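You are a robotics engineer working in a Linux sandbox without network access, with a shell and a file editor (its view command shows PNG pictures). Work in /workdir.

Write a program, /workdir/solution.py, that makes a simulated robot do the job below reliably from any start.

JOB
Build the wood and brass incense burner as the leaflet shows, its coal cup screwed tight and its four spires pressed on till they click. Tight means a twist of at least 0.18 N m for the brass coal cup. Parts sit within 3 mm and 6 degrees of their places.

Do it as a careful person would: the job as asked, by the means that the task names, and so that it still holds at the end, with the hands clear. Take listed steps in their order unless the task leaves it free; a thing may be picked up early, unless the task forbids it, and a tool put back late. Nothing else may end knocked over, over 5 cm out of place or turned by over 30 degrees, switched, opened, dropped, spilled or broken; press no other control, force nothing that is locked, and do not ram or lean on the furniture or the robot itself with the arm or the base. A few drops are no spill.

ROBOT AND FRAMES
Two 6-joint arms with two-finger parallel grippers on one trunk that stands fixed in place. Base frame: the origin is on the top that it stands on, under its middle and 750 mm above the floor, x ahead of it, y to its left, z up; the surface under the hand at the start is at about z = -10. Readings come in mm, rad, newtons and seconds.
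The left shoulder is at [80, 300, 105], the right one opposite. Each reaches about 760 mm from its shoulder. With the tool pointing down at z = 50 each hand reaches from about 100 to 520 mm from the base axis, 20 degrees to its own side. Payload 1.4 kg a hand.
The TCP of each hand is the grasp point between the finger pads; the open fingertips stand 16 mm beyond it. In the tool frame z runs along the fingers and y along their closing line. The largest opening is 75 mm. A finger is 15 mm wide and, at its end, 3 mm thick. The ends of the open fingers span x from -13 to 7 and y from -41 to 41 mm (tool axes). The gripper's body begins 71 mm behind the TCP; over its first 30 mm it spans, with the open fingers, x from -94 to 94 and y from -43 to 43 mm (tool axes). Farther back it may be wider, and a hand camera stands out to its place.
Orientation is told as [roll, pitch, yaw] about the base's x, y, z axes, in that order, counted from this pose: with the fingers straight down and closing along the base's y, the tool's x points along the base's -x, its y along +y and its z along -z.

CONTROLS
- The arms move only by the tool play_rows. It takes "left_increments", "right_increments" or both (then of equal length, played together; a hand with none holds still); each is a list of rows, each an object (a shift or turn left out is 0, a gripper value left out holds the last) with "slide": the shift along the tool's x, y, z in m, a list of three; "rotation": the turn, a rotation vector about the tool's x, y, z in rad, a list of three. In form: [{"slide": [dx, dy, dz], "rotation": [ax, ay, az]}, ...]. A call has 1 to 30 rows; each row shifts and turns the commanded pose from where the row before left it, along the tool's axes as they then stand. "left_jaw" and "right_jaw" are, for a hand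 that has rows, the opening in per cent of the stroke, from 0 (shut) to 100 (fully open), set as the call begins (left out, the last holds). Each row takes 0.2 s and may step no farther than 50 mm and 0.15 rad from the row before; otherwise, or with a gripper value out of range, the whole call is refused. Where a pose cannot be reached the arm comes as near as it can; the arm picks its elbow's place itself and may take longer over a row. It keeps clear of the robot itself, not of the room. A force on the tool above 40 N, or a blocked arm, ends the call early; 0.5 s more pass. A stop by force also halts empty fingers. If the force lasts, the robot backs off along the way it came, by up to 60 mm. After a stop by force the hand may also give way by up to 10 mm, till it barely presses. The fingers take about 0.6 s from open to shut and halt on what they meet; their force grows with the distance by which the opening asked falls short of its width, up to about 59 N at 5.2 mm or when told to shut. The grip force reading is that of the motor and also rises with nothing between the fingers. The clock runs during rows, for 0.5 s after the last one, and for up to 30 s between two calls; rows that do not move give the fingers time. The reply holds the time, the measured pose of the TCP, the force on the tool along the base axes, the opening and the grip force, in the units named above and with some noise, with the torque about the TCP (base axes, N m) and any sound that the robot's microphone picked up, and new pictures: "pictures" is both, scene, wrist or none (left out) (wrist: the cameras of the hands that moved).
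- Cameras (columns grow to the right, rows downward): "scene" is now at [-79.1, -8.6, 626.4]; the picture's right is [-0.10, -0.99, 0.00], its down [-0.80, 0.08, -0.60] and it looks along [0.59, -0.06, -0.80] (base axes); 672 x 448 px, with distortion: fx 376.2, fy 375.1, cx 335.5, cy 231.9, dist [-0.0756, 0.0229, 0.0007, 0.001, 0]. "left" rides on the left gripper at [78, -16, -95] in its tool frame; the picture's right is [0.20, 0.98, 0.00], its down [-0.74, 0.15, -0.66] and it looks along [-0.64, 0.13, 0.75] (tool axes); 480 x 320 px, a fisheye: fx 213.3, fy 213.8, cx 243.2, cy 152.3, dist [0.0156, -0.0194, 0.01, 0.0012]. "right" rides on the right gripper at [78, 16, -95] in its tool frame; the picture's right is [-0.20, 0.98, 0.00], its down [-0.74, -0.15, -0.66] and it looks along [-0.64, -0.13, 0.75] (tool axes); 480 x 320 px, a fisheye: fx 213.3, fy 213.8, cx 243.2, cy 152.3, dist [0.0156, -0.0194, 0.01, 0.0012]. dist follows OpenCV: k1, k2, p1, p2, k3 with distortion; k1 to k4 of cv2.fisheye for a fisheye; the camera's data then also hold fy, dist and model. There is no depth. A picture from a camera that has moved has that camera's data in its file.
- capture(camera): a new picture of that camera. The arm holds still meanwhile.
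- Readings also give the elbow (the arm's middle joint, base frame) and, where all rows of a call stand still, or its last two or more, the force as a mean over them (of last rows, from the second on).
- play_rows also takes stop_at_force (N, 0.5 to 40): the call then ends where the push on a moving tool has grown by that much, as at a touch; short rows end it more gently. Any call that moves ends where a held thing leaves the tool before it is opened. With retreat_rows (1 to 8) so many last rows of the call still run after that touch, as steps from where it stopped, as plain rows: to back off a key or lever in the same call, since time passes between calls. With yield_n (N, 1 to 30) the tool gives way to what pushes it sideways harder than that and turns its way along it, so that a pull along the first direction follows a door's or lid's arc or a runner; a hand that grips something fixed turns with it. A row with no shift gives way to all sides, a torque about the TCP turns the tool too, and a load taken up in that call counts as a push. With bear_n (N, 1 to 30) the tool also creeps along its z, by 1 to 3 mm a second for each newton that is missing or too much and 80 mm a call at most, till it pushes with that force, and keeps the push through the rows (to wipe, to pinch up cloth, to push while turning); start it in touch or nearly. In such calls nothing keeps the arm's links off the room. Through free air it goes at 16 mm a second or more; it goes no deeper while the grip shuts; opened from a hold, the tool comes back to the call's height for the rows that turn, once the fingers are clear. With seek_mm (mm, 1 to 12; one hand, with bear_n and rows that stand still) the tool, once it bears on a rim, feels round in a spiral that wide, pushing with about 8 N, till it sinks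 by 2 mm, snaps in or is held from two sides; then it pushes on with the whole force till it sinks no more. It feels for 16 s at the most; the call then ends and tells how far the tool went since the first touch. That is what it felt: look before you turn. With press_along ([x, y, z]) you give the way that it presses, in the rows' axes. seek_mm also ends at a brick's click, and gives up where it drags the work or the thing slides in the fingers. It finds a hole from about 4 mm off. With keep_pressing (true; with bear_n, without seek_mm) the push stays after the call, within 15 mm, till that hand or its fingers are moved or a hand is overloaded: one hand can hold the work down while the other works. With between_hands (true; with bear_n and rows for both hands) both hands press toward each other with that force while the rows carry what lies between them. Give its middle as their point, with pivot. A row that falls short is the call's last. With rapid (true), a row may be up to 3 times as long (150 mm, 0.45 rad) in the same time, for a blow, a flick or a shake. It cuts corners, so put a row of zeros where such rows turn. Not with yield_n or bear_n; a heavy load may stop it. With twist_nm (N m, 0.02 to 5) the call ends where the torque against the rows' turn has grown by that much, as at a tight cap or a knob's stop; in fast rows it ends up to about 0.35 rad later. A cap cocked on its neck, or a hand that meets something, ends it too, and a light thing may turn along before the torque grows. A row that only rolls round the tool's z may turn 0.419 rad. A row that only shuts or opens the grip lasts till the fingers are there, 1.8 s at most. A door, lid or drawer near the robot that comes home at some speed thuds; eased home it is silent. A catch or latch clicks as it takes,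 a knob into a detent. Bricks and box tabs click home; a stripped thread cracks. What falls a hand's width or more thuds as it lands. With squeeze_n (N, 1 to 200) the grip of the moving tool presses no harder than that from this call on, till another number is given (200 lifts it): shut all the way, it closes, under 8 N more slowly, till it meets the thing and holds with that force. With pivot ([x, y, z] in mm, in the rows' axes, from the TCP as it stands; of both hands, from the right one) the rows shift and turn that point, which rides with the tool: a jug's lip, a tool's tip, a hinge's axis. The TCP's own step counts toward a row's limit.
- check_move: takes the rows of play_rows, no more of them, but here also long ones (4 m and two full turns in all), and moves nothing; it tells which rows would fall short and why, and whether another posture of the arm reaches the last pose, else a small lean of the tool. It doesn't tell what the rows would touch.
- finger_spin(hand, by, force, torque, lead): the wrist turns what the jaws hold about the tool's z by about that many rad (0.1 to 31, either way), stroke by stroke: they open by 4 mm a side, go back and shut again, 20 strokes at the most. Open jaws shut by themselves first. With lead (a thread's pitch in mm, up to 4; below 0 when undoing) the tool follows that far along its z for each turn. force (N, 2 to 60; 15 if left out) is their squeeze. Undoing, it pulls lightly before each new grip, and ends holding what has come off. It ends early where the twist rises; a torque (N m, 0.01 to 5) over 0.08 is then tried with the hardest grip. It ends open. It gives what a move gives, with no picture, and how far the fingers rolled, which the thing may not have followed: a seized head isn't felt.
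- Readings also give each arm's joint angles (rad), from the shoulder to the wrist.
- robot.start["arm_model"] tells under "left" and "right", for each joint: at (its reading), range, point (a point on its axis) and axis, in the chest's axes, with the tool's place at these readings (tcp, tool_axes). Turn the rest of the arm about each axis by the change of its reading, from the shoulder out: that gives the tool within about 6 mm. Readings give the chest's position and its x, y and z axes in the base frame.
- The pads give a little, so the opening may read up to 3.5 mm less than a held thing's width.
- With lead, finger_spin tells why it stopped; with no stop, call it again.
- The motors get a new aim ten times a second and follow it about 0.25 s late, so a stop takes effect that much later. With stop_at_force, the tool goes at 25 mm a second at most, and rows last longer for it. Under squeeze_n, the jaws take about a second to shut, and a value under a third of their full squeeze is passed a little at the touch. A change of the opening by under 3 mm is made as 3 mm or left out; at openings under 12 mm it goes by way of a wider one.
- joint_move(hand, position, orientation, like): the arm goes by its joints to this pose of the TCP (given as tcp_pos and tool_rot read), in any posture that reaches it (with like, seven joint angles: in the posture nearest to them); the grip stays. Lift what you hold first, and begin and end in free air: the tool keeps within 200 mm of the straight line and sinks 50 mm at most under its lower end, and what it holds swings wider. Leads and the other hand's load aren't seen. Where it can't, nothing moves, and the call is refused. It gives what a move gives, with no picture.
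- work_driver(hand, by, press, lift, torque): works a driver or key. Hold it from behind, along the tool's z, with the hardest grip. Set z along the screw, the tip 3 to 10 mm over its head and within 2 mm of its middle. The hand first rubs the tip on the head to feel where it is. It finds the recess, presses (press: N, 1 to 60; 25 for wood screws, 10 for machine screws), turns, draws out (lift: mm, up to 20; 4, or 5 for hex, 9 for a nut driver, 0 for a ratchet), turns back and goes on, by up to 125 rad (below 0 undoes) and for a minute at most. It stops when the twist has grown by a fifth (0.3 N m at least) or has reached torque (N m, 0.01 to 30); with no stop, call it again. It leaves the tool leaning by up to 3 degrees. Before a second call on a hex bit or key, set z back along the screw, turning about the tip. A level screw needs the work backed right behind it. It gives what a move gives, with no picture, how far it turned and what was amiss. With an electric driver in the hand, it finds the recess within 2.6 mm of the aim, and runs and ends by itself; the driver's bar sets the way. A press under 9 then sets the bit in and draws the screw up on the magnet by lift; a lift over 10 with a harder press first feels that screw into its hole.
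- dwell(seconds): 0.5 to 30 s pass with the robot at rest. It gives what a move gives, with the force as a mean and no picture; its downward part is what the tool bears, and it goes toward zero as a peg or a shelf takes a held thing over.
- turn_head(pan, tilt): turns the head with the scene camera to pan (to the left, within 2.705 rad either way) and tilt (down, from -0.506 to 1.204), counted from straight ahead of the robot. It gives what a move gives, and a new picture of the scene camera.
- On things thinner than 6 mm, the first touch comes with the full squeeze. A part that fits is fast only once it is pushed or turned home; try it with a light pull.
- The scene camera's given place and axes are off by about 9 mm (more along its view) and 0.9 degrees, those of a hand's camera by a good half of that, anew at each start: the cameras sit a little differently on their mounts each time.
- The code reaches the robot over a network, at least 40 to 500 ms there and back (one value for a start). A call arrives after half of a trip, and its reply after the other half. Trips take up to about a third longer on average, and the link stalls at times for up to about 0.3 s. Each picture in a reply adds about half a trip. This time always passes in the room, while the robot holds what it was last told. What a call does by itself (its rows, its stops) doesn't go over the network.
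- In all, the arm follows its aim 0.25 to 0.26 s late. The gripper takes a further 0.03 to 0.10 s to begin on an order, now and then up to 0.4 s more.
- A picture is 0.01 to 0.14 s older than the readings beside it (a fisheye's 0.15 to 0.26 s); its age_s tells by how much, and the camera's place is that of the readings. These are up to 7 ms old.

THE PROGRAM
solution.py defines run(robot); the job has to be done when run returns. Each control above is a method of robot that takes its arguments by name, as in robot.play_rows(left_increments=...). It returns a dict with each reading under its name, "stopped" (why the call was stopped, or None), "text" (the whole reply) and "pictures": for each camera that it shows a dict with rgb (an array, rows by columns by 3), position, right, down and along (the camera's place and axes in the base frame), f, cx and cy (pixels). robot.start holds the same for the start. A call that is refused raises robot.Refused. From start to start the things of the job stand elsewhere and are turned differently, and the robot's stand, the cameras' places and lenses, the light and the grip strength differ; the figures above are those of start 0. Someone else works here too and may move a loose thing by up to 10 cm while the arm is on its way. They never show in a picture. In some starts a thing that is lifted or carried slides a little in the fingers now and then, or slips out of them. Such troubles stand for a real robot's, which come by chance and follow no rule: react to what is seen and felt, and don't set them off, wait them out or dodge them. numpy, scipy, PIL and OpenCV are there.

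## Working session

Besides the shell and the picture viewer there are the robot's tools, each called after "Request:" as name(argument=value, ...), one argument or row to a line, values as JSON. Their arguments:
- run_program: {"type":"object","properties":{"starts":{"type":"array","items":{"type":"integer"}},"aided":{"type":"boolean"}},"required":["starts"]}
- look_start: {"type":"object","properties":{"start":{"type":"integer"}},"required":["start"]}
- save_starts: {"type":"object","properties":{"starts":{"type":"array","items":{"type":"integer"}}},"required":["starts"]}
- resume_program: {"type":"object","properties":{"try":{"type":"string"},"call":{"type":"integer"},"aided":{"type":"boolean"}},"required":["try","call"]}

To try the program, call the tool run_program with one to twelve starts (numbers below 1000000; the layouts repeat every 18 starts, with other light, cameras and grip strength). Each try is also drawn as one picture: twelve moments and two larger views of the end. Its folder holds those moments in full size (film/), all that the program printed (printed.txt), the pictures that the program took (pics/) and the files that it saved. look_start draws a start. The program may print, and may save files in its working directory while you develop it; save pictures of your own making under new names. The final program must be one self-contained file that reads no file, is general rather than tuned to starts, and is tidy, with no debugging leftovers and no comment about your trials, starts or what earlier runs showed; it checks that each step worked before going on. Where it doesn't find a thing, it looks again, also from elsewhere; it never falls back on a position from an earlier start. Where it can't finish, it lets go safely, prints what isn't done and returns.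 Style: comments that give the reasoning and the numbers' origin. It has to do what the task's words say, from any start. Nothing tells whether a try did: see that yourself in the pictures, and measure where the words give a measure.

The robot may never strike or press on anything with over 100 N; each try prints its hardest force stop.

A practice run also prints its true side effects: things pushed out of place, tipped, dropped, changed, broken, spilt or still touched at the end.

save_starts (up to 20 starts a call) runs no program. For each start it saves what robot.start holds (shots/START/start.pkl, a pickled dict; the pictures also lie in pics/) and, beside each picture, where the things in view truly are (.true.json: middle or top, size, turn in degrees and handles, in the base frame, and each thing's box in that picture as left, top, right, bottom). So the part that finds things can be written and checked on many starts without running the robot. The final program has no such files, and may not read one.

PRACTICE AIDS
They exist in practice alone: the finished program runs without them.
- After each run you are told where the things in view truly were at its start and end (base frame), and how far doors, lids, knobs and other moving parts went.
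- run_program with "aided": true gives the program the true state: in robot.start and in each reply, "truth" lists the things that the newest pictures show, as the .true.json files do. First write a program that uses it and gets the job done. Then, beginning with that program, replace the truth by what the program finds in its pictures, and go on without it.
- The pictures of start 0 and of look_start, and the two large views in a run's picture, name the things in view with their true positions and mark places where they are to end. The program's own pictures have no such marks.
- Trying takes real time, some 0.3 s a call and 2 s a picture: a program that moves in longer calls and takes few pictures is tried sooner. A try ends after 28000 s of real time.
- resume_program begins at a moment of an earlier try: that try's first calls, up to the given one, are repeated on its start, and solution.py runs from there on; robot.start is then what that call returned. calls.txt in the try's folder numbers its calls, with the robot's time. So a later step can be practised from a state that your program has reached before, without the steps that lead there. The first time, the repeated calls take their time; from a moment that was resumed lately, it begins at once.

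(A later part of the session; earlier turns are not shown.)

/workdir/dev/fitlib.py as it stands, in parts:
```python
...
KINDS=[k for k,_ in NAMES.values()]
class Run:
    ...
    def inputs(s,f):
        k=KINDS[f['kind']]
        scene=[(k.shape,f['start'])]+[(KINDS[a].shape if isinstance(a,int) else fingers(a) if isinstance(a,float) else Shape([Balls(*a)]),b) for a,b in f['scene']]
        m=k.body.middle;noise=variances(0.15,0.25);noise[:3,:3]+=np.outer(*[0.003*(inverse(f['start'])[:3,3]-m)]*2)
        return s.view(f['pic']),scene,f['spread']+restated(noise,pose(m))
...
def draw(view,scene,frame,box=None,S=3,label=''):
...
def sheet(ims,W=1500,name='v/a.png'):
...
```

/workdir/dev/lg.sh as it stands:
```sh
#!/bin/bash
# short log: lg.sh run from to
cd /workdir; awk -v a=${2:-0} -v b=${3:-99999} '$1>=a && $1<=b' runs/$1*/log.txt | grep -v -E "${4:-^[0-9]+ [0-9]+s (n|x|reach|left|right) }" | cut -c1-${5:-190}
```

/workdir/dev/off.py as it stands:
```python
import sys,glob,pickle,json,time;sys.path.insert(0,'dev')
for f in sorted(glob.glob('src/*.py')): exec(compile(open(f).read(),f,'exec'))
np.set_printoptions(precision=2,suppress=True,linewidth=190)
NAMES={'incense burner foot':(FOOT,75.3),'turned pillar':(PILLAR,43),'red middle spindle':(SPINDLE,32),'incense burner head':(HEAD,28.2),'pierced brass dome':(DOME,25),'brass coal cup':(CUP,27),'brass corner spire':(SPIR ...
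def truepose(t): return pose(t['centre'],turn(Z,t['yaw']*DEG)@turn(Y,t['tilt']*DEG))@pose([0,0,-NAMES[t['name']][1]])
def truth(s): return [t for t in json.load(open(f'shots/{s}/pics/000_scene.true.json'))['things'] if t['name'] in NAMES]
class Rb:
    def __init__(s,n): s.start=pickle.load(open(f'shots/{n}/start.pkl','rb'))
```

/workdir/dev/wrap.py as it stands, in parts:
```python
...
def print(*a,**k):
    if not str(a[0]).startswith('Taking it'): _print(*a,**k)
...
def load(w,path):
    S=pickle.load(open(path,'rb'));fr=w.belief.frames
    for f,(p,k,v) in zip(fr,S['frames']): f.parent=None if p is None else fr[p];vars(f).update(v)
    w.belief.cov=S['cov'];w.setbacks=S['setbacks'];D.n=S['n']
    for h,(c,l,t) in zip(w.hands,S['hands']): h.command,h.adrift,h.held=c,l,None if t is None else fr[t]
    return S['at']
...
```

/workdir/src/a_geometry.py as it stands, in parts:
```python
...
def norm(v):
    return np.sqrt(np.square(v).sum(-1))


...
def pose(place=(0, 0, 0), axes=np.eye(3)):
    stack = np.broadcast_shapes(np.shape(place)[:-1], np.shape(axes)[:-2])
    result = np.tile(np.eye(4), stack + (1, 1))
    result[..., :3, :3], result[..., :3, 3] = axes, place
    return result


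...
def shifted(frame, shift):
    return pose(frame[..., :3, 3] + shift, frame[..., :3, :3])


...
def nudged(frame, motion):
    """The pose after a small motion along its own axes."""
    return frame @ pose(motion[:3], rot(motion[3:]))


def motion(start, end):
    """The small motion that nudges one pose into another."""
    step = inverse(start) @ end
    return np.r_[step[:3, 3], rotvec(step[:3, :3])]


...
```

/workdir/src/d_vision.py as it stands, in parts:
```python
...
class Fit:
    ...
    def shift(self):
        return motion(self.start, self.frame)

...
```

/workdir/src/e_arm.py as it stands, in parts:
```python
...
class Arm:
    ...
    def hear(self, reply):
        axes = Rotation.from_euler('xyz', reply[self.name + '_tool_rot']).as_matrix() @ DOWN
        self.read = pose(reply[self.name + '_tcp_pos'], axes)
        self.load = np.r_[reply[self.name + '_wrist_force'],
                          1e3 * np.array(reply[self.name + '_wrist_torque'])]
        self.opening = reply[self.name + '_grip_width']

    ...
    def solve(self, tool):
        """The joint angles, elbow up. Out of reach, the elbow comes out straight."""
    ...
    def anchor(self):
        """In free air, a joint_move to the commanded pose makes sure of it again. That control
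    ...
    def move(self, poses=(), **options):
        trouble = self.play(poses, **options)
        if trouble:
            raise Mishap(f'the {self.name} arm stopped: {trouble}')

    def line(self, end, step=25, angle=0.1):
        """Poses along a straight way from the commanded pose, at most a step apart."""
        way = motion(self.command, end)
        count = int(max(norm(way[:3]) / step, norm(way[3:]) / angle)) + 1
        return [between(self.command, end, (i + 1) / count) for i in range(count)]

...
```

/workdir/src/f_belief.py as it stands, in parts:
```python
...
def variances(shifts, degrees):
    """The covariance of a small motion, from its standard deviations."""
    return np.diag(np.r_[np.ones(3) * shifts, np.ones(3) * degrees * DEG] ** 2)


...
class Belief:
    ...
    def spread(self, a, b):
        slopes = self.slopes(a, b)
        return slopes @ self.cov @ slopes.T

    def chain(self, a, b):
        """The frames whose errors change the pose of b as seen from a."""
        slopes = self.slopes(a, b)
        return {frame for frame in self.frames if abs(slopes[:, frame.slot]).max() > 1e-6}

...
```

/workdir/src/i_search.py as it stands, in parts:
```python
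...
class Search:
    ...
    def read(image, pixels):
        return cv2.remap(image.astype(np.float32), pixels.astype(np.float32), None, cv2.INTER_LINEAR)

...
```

Request:
resume_program(
  try="028_start45",
  call=96,
  aided=true,
)

```text
start 45: the program crashed; ended at 147 s after 5 calls; force stops 0; side effects: mab pillar1 is still touched; mab foot is still touched; picture: runs/035_start45/film.png
truly, at the start (base frame, mm): incense burner foot middle [376.0, 10.0, 75.0], turned -66.0 degrees; turned pillar middle [117.0, 88.0, 52.0], turned -40.0 degrees; turned pillar middle [157.0, 55.0, 52.0], turned -40.0 degrees; turned pillar middle [84.0, 48.0, 52.0], turned -40.0 degrees; turned pillar middle [124.0, 15.0, 52.0], turned -40.0 degrees; red middle spindle middle [176.0, 314.0, 32.0], turned -116.0 degrees; incense burner head middle [548.0, -158.0, 28.0], turned 101.0 degrees; pierced brass dome middle [325.0, -165.0, 25.0], turned -109.0 degrees; brass coal cup middle [323.0, -345.0, 27.0], turned 158.0 degrees; brass corner spire middle [270.0, 82.0, 7.0], turned -108.0 degrees; brass corner spire middle [259.0, 211.0, 7.0], turned -43.0 degrees; brass corner spire middle [242.0, -94.0, 7.0], turned 175.0 degrees; brass corner spire middle [199.0, -17.0, 7.0], turned -164.0 degrees; leaflet middle [480.0, 261.0, 132.0], turned -43.0 degrees; pillar holder middle [121.0, 51.0, 10.0], turned -40.0 degrees
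truly, at the end (base frame, mm): incense burner foot middle [380.0, 11.0, 75.0], turned -66.0 degrees; turned pillar middle [117.0, 88.0, 52.0], turned -39.0 degrees; turned pillar middle [420.0, -2.0, 87.0], turned 24.0 degrees; turned pillar middle [84.0, 48.0, 52.0], turned -39.0 degrees; turned pillar middle [124.0, 15.0, 52.0], turned -39.0 degrees; red middle spindle middle [379.0, 11.0, 86.0], turned 173.0 degrees; incense burner head middle [548.0, -158.0, 28.0], turned 101.0 degrees; pierced brass dome middle [325.0, -165.0, 25.0], turned -109.0 degrees; brass coal cup middle [323.0, -345.0, 27.0], turned 158.0 degrees; brass corner spire middle [270.0, 82.0, 7.0], turned -108.0 degrees; brass corner spire middle [259.0, 211.0, 7.0], turned -43.0 degrees; brass corner spire middle [242.0, -94.0, 7.0], turned 175.0 degrees; brass corner spire middle [199.0, -17.0, 7.0], turned -164.0 degrees; leaflet middle [480.0, 261.0, 132.0], turned -43.0 degrees; pillar holder middle [120.0, 52.0, 10.0], turned -39.0 degrees
shut z87t4y24 hand-4.4 w15.7; Traceback (most recent call last):
  File "<frozen runpy>", line 203, in _run_module_as_main
  File "<frozen runpy>", line 88, in _run_code
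  File "solution.py", line 13, in run
    to(-up*27);go(n=6,say='shut',left_jaw=0,squeeze_n=200,pictures='wrist');to(up*(17-DOWN));to(up*(17-DOWN)+back*10);go(say='up',pictures='wrist')
                                                                                      ^^^^
NameError: name 'DOWN' is not defined
```

```bash
cd /workdir && sed "s/DOWN/0/" dev/x3.py > solution.py
```

```text
(no output)
```

Request:
resume_program(
  try="028_start45",
  call=96,
  aided=true,
)

```text
start 45: the program crashed; ended at 146 s after 5 calls; force stops 0; side effects: mab pillar1 is still touched; picture: runs/036_start45/film.png
truly, at the start (base frame, mm): incense burner foot middle [376.0, 10.0, 75.0], turned -66.0 degrees; turned pillar middle [117.0, 88.0, 52.0], turned -40.0 degrees; turned pillar middle [157.0, 55.0, 52.0], turned -40.0 degrees; turned pillar middle [84.0, 48.0, 52.0], turned -40.0 degrees; turned pillar middle [124.0, 15.0, 52.0], turned -40.0 degrees; red middle spindle middle [176.0, 314.0, 32.0], turned -116.0 degrees; incense burner head middle [548.0, -158.0, 28.0], turned 101.0 degrees; pierced brass dome middle [325.0, -165.0, 25.0], turned -109.0 degrees; brass coal cup middle [323.0, -345.0, 27.0], turned 158.0 degrees; brass corner spire middle [270.0, 82.0, 7.0], turned -108.0 degrees; brass corner spire middle [259.0, 211.0, 7.0], turned -43.0 degrees; brass corner spire middle [242.0, -94.0, 7.0], turned 175.0 degrees; brass corner spire middle [199.0, -17.0, 7.0], turned -164.0 degrees; leaflet middle [480.0, 261.0, 132.0], turned -43.0 degrees; pillar holder middle [121.0, 51.0, 10.0], turned -40.0 degrees
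truly, at the end (base frame, mm): incense burner foot middle [379.0, 14.0, 75.0], turned -66.0 degrees; turned pillar middle [117.0, 88.0, 52.0], turned -39.0 degrees; turned pillar middle [419.0, -2.0, 86.0], turned 24.0 degrees; turned pillar middle [84.0, 48.0, 52.0], turned -39.0 degrees; turned pillar middle [124.0, 15.0, 52.0], turned -39.0 degrees; red middle spindle middle [378.0, 14.0, 86.0], turned 173.0 degrees; incense burner head middle [548.0, -158.0, 28.0], turned 101.0 degrees; pierced brass dome middle [325.0, -165.0, 25.0], turned -109.0 degrees; brass coal cup middle [323.0, -345.0, 27.0], turned 158.0 degrees; brass corner spire middle [270.0, 82.0, 7.0], turned -108.0 degrees; brass corner spire middle [259.0, 211.0, 7.0], turned -43.0 degrees; brass corner spire middle [242.0, -94.0, 7.0], turned 175.0 degrees; brass corner spire middle [199.0, -17.0, 7.0], turned -164.0 degrees; leaflet middle [480.0, 261.0, 132.0], turned -43.0 degrees; pillar holder middle [120.0, 52.0, 10.0], turned -39.0 degrees
shut z86t0y24 hand0.0 w16.5; Traceback (most recent call last):
  File "<frozen runpy>", line 203, in _run_module_as_main
  File "<frozen runpy>", line 88, in _run_code
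  File "solution.py", line 13, in run
    to(-up*0);go(n=6,say='shut',left_jaw=0,squeeze_n=200,pictures='wrist');to(up*(17-DOWN));to(up*(17-DOWN)+back*10);go(say='up',pictures='wrist')
                                                                                     ^^^^
NameError: name 'DOWN' is not defined
```

```bash
cd /workdir && cat > /tmp/a.py <<'E'
import sys,glob,pickle,re,numpy as np
rows=[]
for d in sorted(glob.glob(f'runs/{sys.argv[1]}*')):
    R=pickle.load(open(d+'/rec.pkl','rb'));kind=None;pecks=0
    for l in open(d+'/log.txt'):
        w=l.split()+['','']
        if w[2]=='place': kind=w[4];h=w[3];pecks=0
        if w[2]=='lowered' and kind.startswith('pill'):
            v=list(map(float,re.findall(r'-?[\d.]+',l.split('off')[1])[:6]));n=int(w[0])
            if v[2]>5: pecks+=1;continue
            p=np.array(R[n][2][h+'_tcp_pos'])-[0,0,28];T=[t for t in R[n][2]['truth'] if t['name']=='turned pillar' and np.linalg.norm(t['centre']-p)<22]
            if T: rows.append((min(T[0]['tilt'],180-T[0]['tilt']),f"{d[-2:]}@{n} p{pecks} tip {v[0]},{v[1]} g {v[0]+1.22*v[4]:.1f},{v[1]-1.22*v[3]:.1f}",v[0]+1.22*v[4],v[1]-1.22*v[3],v[0],v[1],v[3],v[4]))
for r in sorted(rows):
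    if r[0]: print(*r[:2],end=' | ')
A=np.array([r[2:] for r in rows if not r[0]]);print(len(A),A.mean(0).round(2),A.std(0).round(2))
E
python3 /tmp/a.py 028
```

```text
1 36@167 p0 tip -0.4,0.1 g -0.5,-0.0 | 1 37@130 p0 tip 0.7,0.9 g 0.5,0.4 | 1 37@173 p1 tip 0.3,-0.5 g -0.3,-1.1 | 1 37@289 p0 tip 1.5,-0.9 g 0.5,-0.5 | 1 43@221 p0 tip 0.1,0.4 g -0.0,0.5 | 1 47@166 p0 tip 0.6,0.5 g 0.5,0.1 | 1 50@97 p0 tip -0.1,1.9 g 0.0,1.5 | 1 53@104 p0 tip 0.3,0.6 g -0.1,0.5 | 1 53@133 p0 tip 0.6,0.1 g 0.6,-0.1 | 1 53@74 p0 tip -0.2,0.1 g -0.1,-0.4 | 2 37@244 p3 tip 0.8,0.1 g 0.4,-0.4 | 2 45@219 p5 tip -1.0,1.5 g -0.8,0.8 | 36 [ 0.03 -0.06  0.15 -0.1  -0.03 -0.09] [0.54 0.53 0.61 0.62 0.19 0.2 ]
```

```bash
cd /workdir && dev/lg.sh 028_start37 183 232 "^[0-9]+ [0-9]+s (n|x|reach|left|right|lower|lowered) " 150; cat > /tmp/a.py <<'E'
exec(open('dev/fitlib.py').read())
r=Run(sys.argv[1]);ims=[]
for f in r.fits:
    if KINDS[f['kind']] is PILLAR and f['held'] and int(sys.argv[2])<=f['n']<=int(sys.argv[3]) and f['result']:
        v,sc,S=r.inputs(f);ft=Fit(v,sc,S+f['slack']);print(f['pic'],'prior sd',np.sqrt(S.diagonal())/U,'loose',ft.shift()/U,'sd',(np.sqrt(ft.spread.diagonal())/U)[3:5])
        if v.fisheye: ims.append(draw(v,sc,f['end'],S=4,label=f['pic']))
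sheet(ims)
E
python3 /tmp/a.py 028_start37 183 246;python3 /tmp/a.py 028_start45 110 220
```

```text
184 241s   pic42 r: holde+87(0.4,0.1) pilla0+96(0.1,0.0)
186 243s   pic43 r: holde+100(1.2,-0.1) pilla0+90(0.2,0.1)
188 244s   pic44 r: holde+100(1.0,-0.0) pilla0+88(0.2,-0.2)
190 248s grasp right pilla0 tilt 32.0 push [ 0. 0.1 -0.7] tz 11 10 F [ 0.7 -0. -1. ] w 16.6
192 250s   pic45 r: pilla0+95(0.5,0.0)
192 250s place right pilla0 
193 254s TRUE pill(279,-66,105 y-101 t2)
195 254s   pic46 r: foot+86(0.7,0.1) pilla1+80(0.3,-0.1) pilla3-9 cup+89(0.0,0.0) spind+90(0.0,0.0) pilla0+76(0.1,0.1)
196 254s   pic47 s: foot+89(0.1,0.1) pilla1+84(0.1,-0.1) pilla2-5 spind+73(0.0,0.0)
199 257s   pic48 r: foot+86(0.6,-0.0) pilla1+81(0.1,0.2) pilla3-13 cup+87(0.1,0.0) spind+84(0.0,-0.0) pilla0+71(0.1,0.1)
212 269s   pic49 r: foot+85(0.5,0.2) pilla1+85(0.1,0.0) pilla3-10 cup+84(0.2,0.0) spind+82(0.1,-0.0) pilla0+61(0.1,0.2)
219 276s   pic50 r: foot+86(0.4,-0.0) pilla1+85(0.2,0.0) pilla3-11 cup+87(0.1,0.0) spind+79(0.0,-0.0) pilla0+63(0.0,0.1)
228 285s   pic51 r: foot+88(0.3,-0.1) pilla1+81(0.1,-0.0) pilla3-10 cup+86(0.0,0.0) pilla0+68(0.0,0.0)
45 prior sd [1.07 1.29 0.79 0.94 0.8  2.26] loose [ 1.02 -0.47  0.29 -0.61 -0.78  0.  ] sd [0.6  0.46]
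46 prior sd [0.57 0.77 0.41 0.65 0.49 2.26] loose [ 0.08  1.28 -0.07  0.94 -0.13 -0.04] sd [0.61 0.49]
48 prior sd [0.59 0.82 0.39 0.67 0.49 2.26] loose [-0.24  0.35 -0.13  0.27  0.15 -0.02] sd [0.64 0.52]
49 prior sd [0.57 0.81 0.39 0.66 0.48 2.26] loose [ 0.16  0.66 -0.58 -0.23  0.42  0.03] sd [0.67 0.55]
50 prior sd [0.56 0.8  0.38 0.67 0.48 2.26] loose [ 0.05  0.44 -0.38 -0.2   0.35  0.02] sd [0.73 0.59]
51 prior sd [0.55 0.79 0.38 0.67 0.48 2.26] loose [ 0.03  0.44 -0.27 -0.1   0.31  0.01] sd [0.68 0.55]
29 prior sd [1.07 1.31 0.68 0.97 0.82 3.76] loose [ 0.79  0.7  -0.22 -0.08 -1.05  0.01] sd [0.81 0.34]
30 prior sd [0.53 0.87 0.42 0.72 0.48 3.76] loose [-0.11  0.36 -0.47 -0.79 -0.47  0.02] sd [0.8  0.33]
31 prior sd [0.67 1.58 1.77 0.56 0.4  3.77] loose [ 0.28  0.87  0.89 -0.02 -0.22 -0.03] sd [2.34 0.98]
32 prior sd [0.48 0.79 0.39 0.67 0.44 3.76] loose [ 0.14 -0.23 -0.55 -1.07 -0.55  0.02] sd [0.89 0.39]
33 prior sd [0.5  0.84 0.4  0.7  0.45 3.76] loose [-0.14  0.14 -0.5  -0.9  -0.34  0.03] sd [1.1 0.5]
34 prior sd [0.53 0.89 0.39 0.73 0.46 3.76] loose [-0.08 -0.25 -0.33 -0.89 -0.23  0.02] sd [0.89 0.4 ]
35 prior sd [0.53 0.89 0.39 0.72 0.46 3.76] loose [ 0.9  -2.19 -0.38 -2.55 -1.06  0.02] sd [0.87 0.39]
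36 prior sd [0.55 0.93 0.38 0.75 0.47 3.76] loose [ 1.23 -3.22 -0.25 -3.28 -1.29  0.01] sd [0.93 0.43]
37 prior sd [0.58 1.   0.38 0.81 0.5  3.76] loose [ 1.   -2.94 -0.06 -3.1  -1.11  0.01] sd [0.92 0.41]
```

View /workdir/v/a.png

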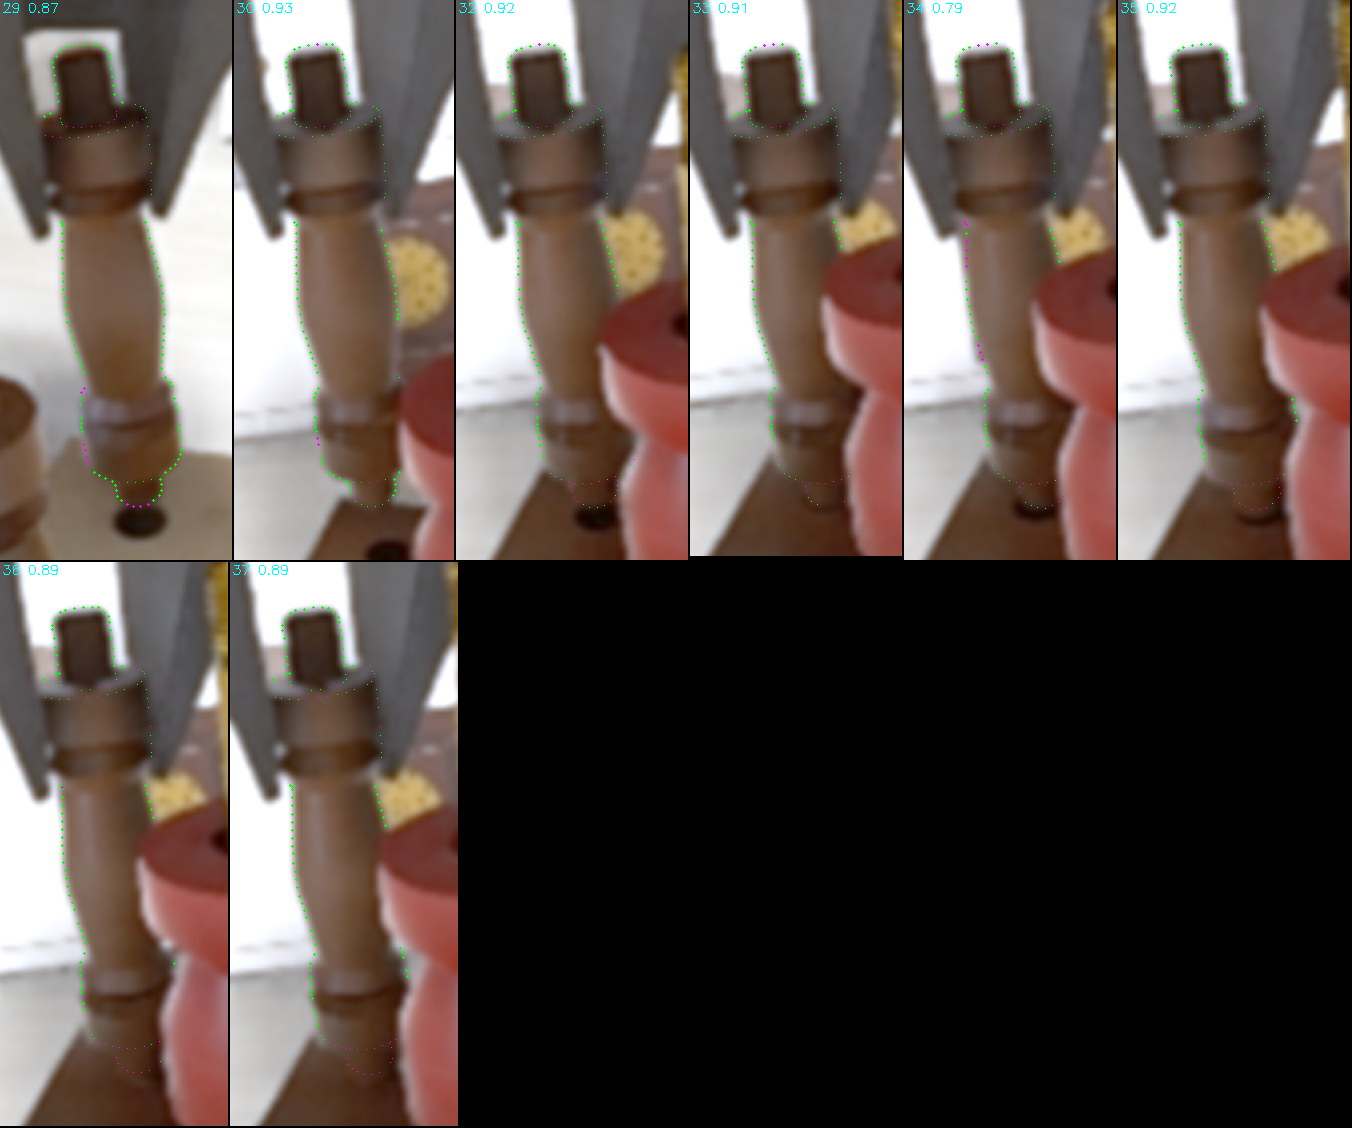

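```bash
cd /workdir && cat dev/plot.py; cat > dev/stick.py <<'E'
exec(open('dev/off.py').read())
def series(run,name):
    R=pickle.load(open(glob.glob(f'runs/{run}*')[0]+'/rec.pkl','rb'))
    class L: reply=R[0][2]
    a=Arm(L,name,1 if name=='left' else -1);out=[];ok=False
    for n,(c,k,r) in enumerate(R[1:],1):
        if c in('capture',): continue
        q0,c0=a.solve(a.read),a.solve(a.command);a.hear(r)
        if c=='joint_move' and k['hand']==name: a.command=pose(k['position'],Rotation.from_euler('xyz',k['orientation']).as_matrix()@DOWN);ok=True
        elif name+'_increments' in k:
            for w in k[name+'_increments']: a.command=nudged(a.command,np.r_[w['slide'],w['rotation']]*ROW_UNITS)
            if r['stopped'] or any('reach' in x for x in r): ok=False
            if ok: out.append((n,len(k[name+'_increments']),norm(a.load[:3]),*q0,*c0,*a.solve(a.read),*a.solve(a.command)))
    return np.array(out),a
if __name__=='__main__':
  im=np.full((750,1500,3),255,np.uint8)
  for row,(run,name) in enumerate([('028_start45','right'),('028_start37','right'),('028_start48','left')]):
    S,a=series(run,name);q0,c0,q1,c1=np.split(S[:,3:]/DEG,4,1);m=(S[:,2]<2.5)&(abs(c1-c0).max(1)<8)
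    for j in range(6):
        ox,oy=j*250+125,row*250+125
        for g in(-1,-.5,0,.5,1): cv2.line(im,(ox-120,int(oy+g*120)),(ox+120,int(oy+g*120)),(200,200,200));cv2.line(im,(int(ox+g*120),oy-120),(int(ox+g*120),oy+120),(200,200,200))
        for x,y in zip((c1-q0)[m,j],(c1-q1)[m,j]): cv2.circle(im,(int(ox+60*np.clip(x,-2,2)),int(oy-120*np.clip(y,-1,1))),1,(200,0,0),-1)
  cv2.imwrite('v/a.png',im)
E
python3 dev/stick.py
```

```text
import numpy as np,cv2
COL=[(200,0,0),(0,140,0),(0,0,220),(0,160,200),(180,0,180),(120,120,0),(0,0,0)]
def plot(series,title='',size=(420,300),lines=True):
    im=np.full((size[1],size[0],3),255,np.uint8)
    P=np.vstack([np.c_[x,y] for x,y in series]);lo,hi=P.min(0),P.max(0);sp=np.maximum(hi-lo,1e-9)
    f=lambda p:tuple(np.round([30+(p[0]-lo[0])/sp[0]*(size[0]-45),size[1]-20-(p[1]-lo[1])/sp[1]*(size[1]-45)]).astype(int))
    cv2.line(im,f((lo[0],0)),f((hi[0],0)),(190,)*3);cv2.line(im,f((0,lo[1])),f((0,hi[1])),(190,)*3)
    for (x,y),c in zip(series,COL*5):
        q=[f(p) for p in zip(x,y)]
        for a,b in zip(q,q[1:]):
            if lines:cv2.line(im,a,b,c)
        for a in q:cv2.circle(im,a,2,c,-1)
    cv2.putText(im,f'{title} x[{lo[0]:.2f},{hi[0]:.2f}] y[{lo[1]:.2f},{hi[1]:.2f}]',(3,14),0,0.42,(0,0,0),1)
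    return im
```

View /workdir/v/a.png

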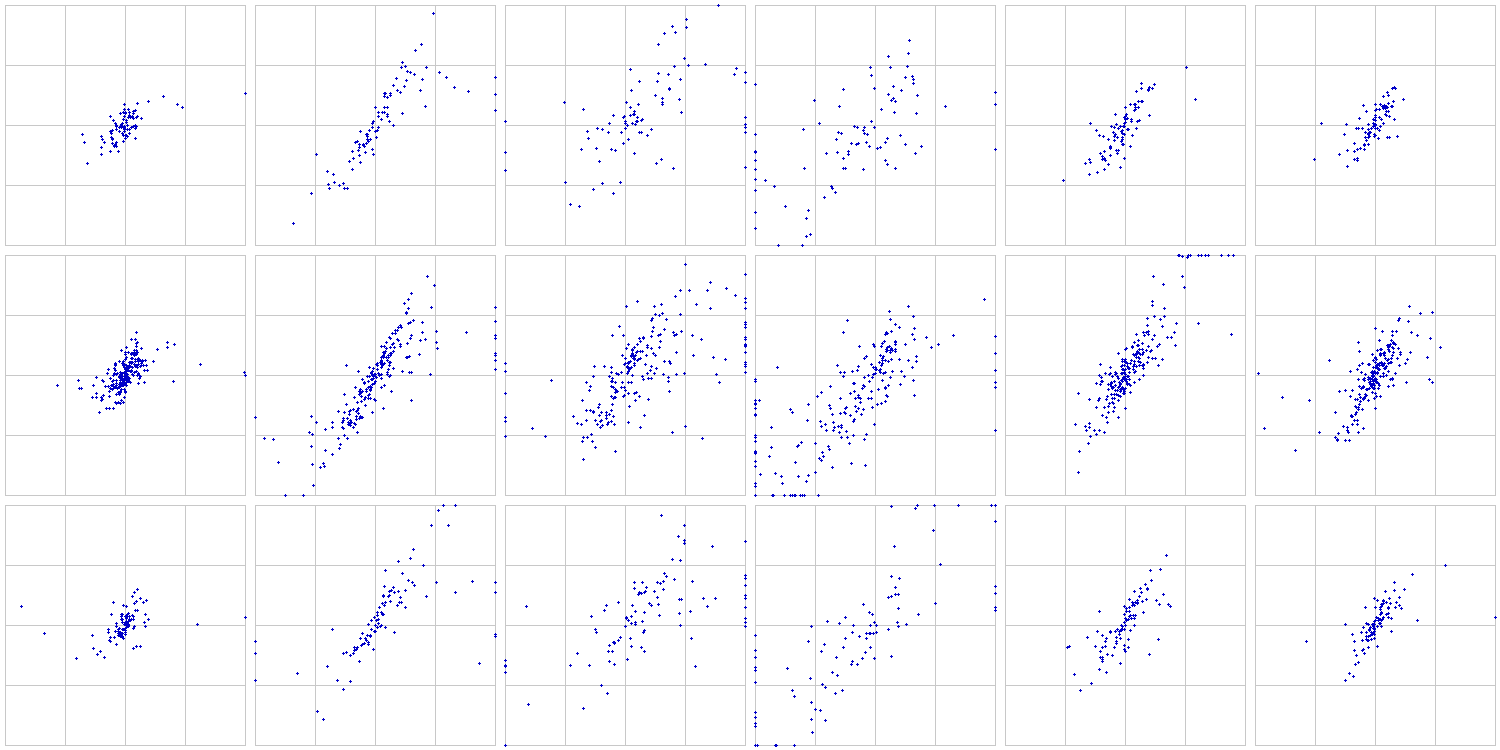

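```bash
cd /workdir && cat > dev/x4.py <<'E'
def run(robot):
    np.set_printoptions(precision=2,suppress=True,linewidth=200)
    class L:
        reply=robot.start
        def call(c,**k): L.reply=getattr(robot,c)(**k);a.hear(L.reply);return L.reply
    a=Arm(L,'left',1);a.move(a.line(shifted(a.read,60*UP)),still=2);a.anchor();P=a.command
    def s(t): print(t,(a.read[:3,3]-a.command[:3,3]).round(1),(a.lag()/DEG*100).astype(int))
    for d in (8,0):
        T=shifted(P,d*UP);a.move(a.line(T,8));s(f'to{d}')
        for n in(1,1,10): a.move(still=n);s(f' still{n}')
    q=a.solve(P)
    for amp in (0.6,1.0):
      for d in (8,-8):
        a.move(a.line(shifted(P,d*UP),8))
        a.move([a.chain(q+amp*DEG*f*np.array([.3,1,1,1,.6,.6])*[1,1,-1,1,1,1])[-1] for f in np.repeat([0,1,-.8,.6,-.45,.3,-.15,0],2)]);s(f'dither{amp} from {d}')
    a.move(a.line(shifted(P,8*UP),8))
    for z in range(6,-12,-2): a.move(a.line(shifted(P,z*UP),1.1));s(f'down{z}')
E
cat src/*.py dev/x4.py > solution.py
```

```text
(no output)
```

Request:
resume_program(
  try="028_start45",
  call=96,
)

```text
start 45: the program ran to its end; ended at 180 s after 28 calls; force stops 0; side effects: none; picture: runs/037_start45/film.png
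truly, at the start (base frame, mm): incense burner foot middle [376.0, 10.0, 75.0], turned -66.0 degrees; turned pillar middle [117.0, 88.0, 52.0], turned -40.0 degrees; turned pillar middle [157.0, 55.0, 52.0], turned -40.0 degrees; turned pillar middle [84.0, 48.0, 52.0], turned -40.0 degrees; turned pillar middle [124.0, 15.0, 52.0], turned -40.0 degrees; red middle spindle middle [176.0, 314.0, 32.0], turned -116.0 degrees; incense burner head middle [548.0, -158.0, 28.0], turned 101.0 degrees; pierced brass dome middle [325.0, -165.0, 25.0], turned -109.0 degrees; brass coal cup middle [323.0, -345.0, 27.0], turned 158.0 degrees; brass corner spire middle [270.0, 82.0, 7.0], turned -108.0 degrees; brass corner spire middle [259.0, 211.0, 7.0], turned -43.0 degrees; brass corner spire middle [242.0, -94.0, 7.0], turned 175.0 degrees; brass corner spire middle [199.0, -17.0, 7.0], turned -164.0 degrees; leaflet middle [480.0, 261.0, 132.0], turned -43.0 degrees; pillar holder middle [121.0, 51.0, 10.0], turned -40.0 degrees
truly, at the end (base frame, mm): incense burner foot middle [379.0, 14.0, 75.0], turned -66.0 degrees; turned pillar middle [117.0, 88.0, 52.0], turned -39.0 degrees; turned pillar middle [419.0, -2.0, 86.0], turned 24.0 degrees; turned pillar middle [84.0, 48.0, 52.0], turned -39.0 degrees; turned pillar middle [124.0, 15.0, 52.0], turned -39.0 degrees; red middle spindle middle [378.0, 14.0, 86.0], turned 173.0 degrees; incense burner head middle [548.0, -158.0, 28.0], turned 101.0 degrees; pierced brass dome middle [325.0, -165.0, 25.0], turned -109.0 degrees; brass coal cup middle [323.0, -345.0, 27.0], turned 158.0 degrees; brass corner spire middle [270.0, 82.0, 7.0], turned -108.0 degrees; brass corner spire middle [259.0, 211.0, 7.0],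 turned -43.0 degrees; brass corner spire middle [242.0, -94.0, 7.0], turned 175.0 degrees; brass corner spire middle [199.0, -17.0, 7.0], turned -164.0 degrees; leaflet middle [480.0, 261.0, 132.0], turned -43.0 degrees; pillar holder middle [120.0, 52.0, 10.0], turned -39.0 degrees
to8 [-0.2  0.3  1.3] [ -1  29 -21  17   6  10]
 still1 [-0.2  0.2  1.4] [  0  43 -45  40   4  13]
 still1 [-0.2  0.2  1.4] [  0  43 -45  40   4  13]
 still10 [-0.2  0.2  1.4] [  0  43 -45  40   4  13]
to0 [-0.6  0.3 -0.7] [  3 -40  61 -72   0   3]
 still1 [-0.6  0.3 -0.8] [  3 -39  58 -69   0   3]
 still1 [-0.6  0.3 -0.8] [  3 -39  58 -69   0   3]
 still10 [-0.6  0.3 -0.8] [  3 -39  58 -69   0   3]
dither0.6 from 8 [ 0.1 -0.   1.1] [  4   3  14  -7 -16  -9]
dither0.6 from -8 [ 0.2 -0.3  1. ] [  0   8   2   8  -4 -17]
dither1.0 from 8 [-0.3 -0.8 -3.4] [  7 -30 -20  13   9  14]
dither1.0 from -8 [-0.4 -0.7 -0.6] [  5 -26  34 -29   9 -12]
down6 [-0.2  0.   2.6] [ -1  15  30 -19   7  -4]
down4 [-1.   0.2  2.1] [  5  -8  66 -69   3  -8]
down2 [-0.7  0.3  1.8] [  0 -24  88 -87   7  -8]
down0 [-0.6 -0.2 -0.1] [  6 -33  60 -62   0 -12]
down-2 [ 0.2 -0.4 -1.6] [ -1 -64  79 -68   5  -7]
down-4 [ 0.  -0.1 -3.3] [  0 -71  57 -62   3  -2]
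down-6 [-0.1 -0.6 -2.7] [  2 -78  79 -73   8  -8]
down-8 [-0.1 -0.3 -2.9] [  0 -72  66 -67   8  -1]
down-10 [-0.7  0.3 -3.2] [  0 -43  14 -41  13   0]
```

```bash
cd /workdir && cat > /tmp/a.py <<'E'
exec(open('dev/fitlib.py').read())
for s in sys.argv[1:]:
  r=Run('028_start'+s);prev=-99;o=[]
  for f in r.fits:
    if KINDS[f['kind']] is PILLAR and f['held'] and f['result'] and 'scene' not in r.rec[f['n']][2]['pictures']:
        h=list(r.rec[f['n']][2]['pictures'])[0];up=next(b for a,b in f['scene'] if a==0 and isinstance(a,int))[:3,2]
        tool=min((b for a,b in f['scene'] if isinstance(a,float)),key=lambda b:norm(b[:3,3]));y=tool[:3,1];x=np.cross(y,up)
        t=lambda F:np.array([F[:3,2]@x,F[:3,2]@y])/DEG
        rr=r.rec[f['n']-1][2];T=min((u for u in rr['truth'] if u['name']=='turned pillar'),key=lambda u:norm(np.subtract(u['centre'],rr[h+'_tcp_pos'])))
        d=t(f['end'])-t(f['start'])
        if np.sqrt(f['spread'][1,1]+f['spread'][0,0])>1.45:
            v,sc,S=r.inputs(f);l=t(Fit(v,sc,S+f['slack']).frame)-t(f['start'])
            o.append(f"|{h[0]} t{T['tilt']} was{t(f['start'])[0]:.1f},{t(f['start'])[1]:.1f} free{l[0]:.1f},{l[1]:.1f}");acc=d;k=0
        else:
            acc=acc+d;k+=1
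            if k==2: o.append(f"sum{acc[0]:.1f},{acc[1]:.1f} t{T['tilt']}")
  print(s,*o)
E
export OMP_NUM_THREADS=1; python3 /tmp/a.py 36 37 41 42 45 46 47 48 50 53
```

```text
36 |r t1 was0.5,-0.0 free-0.1,-0.5 sum0.2,-0.4 t1 |r t0 was0.6,0.0 free-0.5,-0.1 sum-0.3,-0.0 t1 |r t1 was0.6,-0.0 free0.4,-0.0 sum0.6,0.1 t1 |l t0 was0.4,0.0 free-0.6,-0.2 sum0.4,-0.1 t0
37 |l t1 was0.5,-0.0 free-0.1,-1.1 sum-0.1,-1.1 t0 |r t1 was0.3,-0.0 free0.5,0.7 sum0.5,0.8 t0 |r t1 was0.2,0.0 free-0.6,0.6 sum0.4,0.7 t0 |r t1 was0.4,-0.0 free0.1,1.0 sum-0.4,0.7 t2 |l t90 was57.3,-0.0 free-0.0,-1.7 sum0.3,-1.5 t179 |r t90 was-57.3,0.0 free0.0,0.1 sum-0.4,0.2 t0
41 |r t0 was0.6,0.0 free-1.1,-0.2 sum-0.7,-0.1 t0 |l t1 was0.4,-0.0 free0.2,0.9 sum0.2,0.7 t0 |l t1 was0.3,0.0 free0.1,1.1 sum0.0,1.0 t0 |r t1 was0.2,0.0 free0.3,0.9 sum0.4,0.7 t1
42 |r t1 was0.5,-0.0 free0.2,-0.3 sum0.3,-0.2 t0 |r t1 was-0.3,0.0 free0.2,1.3 sum0.4,1.0 t0 |l t1 was0.7,0.0 free0.2,0.2 sum-0.0,0.5 t0 |l t1 was0.8,-0.0 free0.2,-0.4 sum-0.1,-0.3 t0
45 |l t1 was0.5,0.0 free-0.7,0.7 sum-0.4,0.5 t1 |r t1 was0.6,-0.0 free0.6,0.9 sum0.5,0.8 t0 |r t1 was0.6,-0.0 free0.2,0.1 sum0.3,0.1 t0 |l t1 was-0.0,0.0 free-0.8,0.6 sum-0.7,0.6 t1
46 |l t1 was0.2,-0.0 free-0.1,1.0 sum-0.1,0.9 t1 |l t0 was0.2,-0.0 free-0.4,-0.6 sum0.0,-0.5 t1 |l t1 was-0.2,-0.0 free-0.5,-0.9 sum-0.1,-0.8 t0 |l t1 was-0.5,0.0 free0.2,0.4 sum0.6,0.3 t0
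47 |l t1 was0.5,-0.0 free0.0,-1.2 sum-0.3,-1.2 t0 |l t0 was0.1,-0.0 free0.4,-0.4 sum0.6,-0.4 t0 |r t1 was0.2,0.0 free-0.4,0.8 sum0.0,0.7 t0 |l t1 was0.2,0.0 free0.1,1.0 sum0.4,0.8 t0
48 |r t1 was0.6,-0.0 free3.3,0.2 sum-0.0,0.5 t0 |l t1 was0.4,-0.0 free-0.7,1.1 sum-0.3,1.0 t1 |l t1 was0.3,0.0 free-0.2,0.5 sum0.3,0.4 t0 |r t1 was0.4,0.0 free0.0,1.1 sum0.0,0.9 t0
50 |r t2 was1.4,-0.0 free-1.2,-2.1 sum-1.0,-1.6 t0 |l t1 was0.5,-0.0 free-0.7,0.7 sum0.0,0.8 t0 |l t1 was0.5,0.0 free0.2,0.7 sum0.3,0.6 t0 |r t0 was0.1,-0.0 free-0.1,-0.5 sum0.4,-0.3 t0
53 |r t1 was1.0,-0.0 free-0.2,0.6 sum0.0,0.4 t0 |r t1 was0.9,0.0 free0.2,0.6 sum0.8,0.5 t1 |r t1 was1.2,0.0 free0.2,-0.3 sum0.1,-0.2 t1 |r t1 was1.1,-0.0 free0.2,-0.7 sum0.6,-0.6 t1
```

```bash
cd /workdir && cat > /tmp/a.py <<'E'
exec(open('dev/fitlib.py').read())
r=Run('028_start37');ims=[]
for f in r.fits:
    k=KINDS[f['kind']]
    if f['pic'] in(33,34,36,45,46,48,51) and f['result']:
        v,sc,S=r.inputs(f)
        if k is PILLAR and f['held']: ims.append(draw(v,sc,f['end'],S=3,label=f['pic']))
        if k is FOOT:
            ft=Fit(v,sc,variances(3,2));print(f['pic'],'prior sd',np.sqrt(S.diagonal())/U,'moved',motion(f['start'],f['end'])/U,'free',ft.shift()/U)
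            if f['pic']==48: last=draw(v,sc,f['end'],S=3,label=f['pic'])
sheet(ims+[last],1700)
E
python3 /tmp/a.py; tail -2 runs/028_start37/log.txt | cut -c1-250
```

```text
34 prior sd [1.78 1.72 1.5  0.38 0.38 0.37] moved [ 0.21 -0.52 -0.61 -0.06  0.05 -0.04] free [ 0.33 -0.3  -0.83  0.14  0.17  0.06]
36 prior sd [1.02 0.98 0.87 0.31 0.31 0.31] moved [ 0.74 -0.15 -0.03  0.01 -0.05 -0.03] free [ 0.99  0.22 -0.44  0.25  0.16  0.14]
46 prior sd [1.72 1.66 1.38 0.37 0.38 0.42] moved [ 0.51 -0.53 -0.11 -0.03 -0.01 -0.09] free [ 0.56 -0.37 -0.24  0.18  0.15 -0.01]
48 prior sd [0.97 0.92 0.84 0.3  0.3  0.33] moved [-0.55  0.15 -0.32  0.01  0.1   0.12] free [-0.54  0.32 -0.46  0.13  0.28  0.32]
51 prior sd [1.16 1.11 0.96 0.31 0.32 0.33] moved [ 0.03 -0.33 -0.11 -0.03  0.03 -0.06] free [-0.05 -0.37 -0.1  -0.05  0.15 -0.11]
849 1287s left [[ 0.5 -0. 0.7 -1.3 -0.3 -1.7] [ 0. -0.5 0.4 -1.5 -1.3 0. ] [ 0. -0. -0. 0. 0. -0. ]] [-4.4 -0.2 0.7] [ 0.6 0.4 -1.3]
849 1287s right [[-0.1 -0.4 0.1 -0.8 1.3 0.3] [ 0. -0.4 0.1 -0.8 -0.6 -0. ] [ 0. 0. -0. 0. -0. 0. ]] [ 0.2 -0.3 -2.3] [ 0.8 -0.1 -2.8]
```

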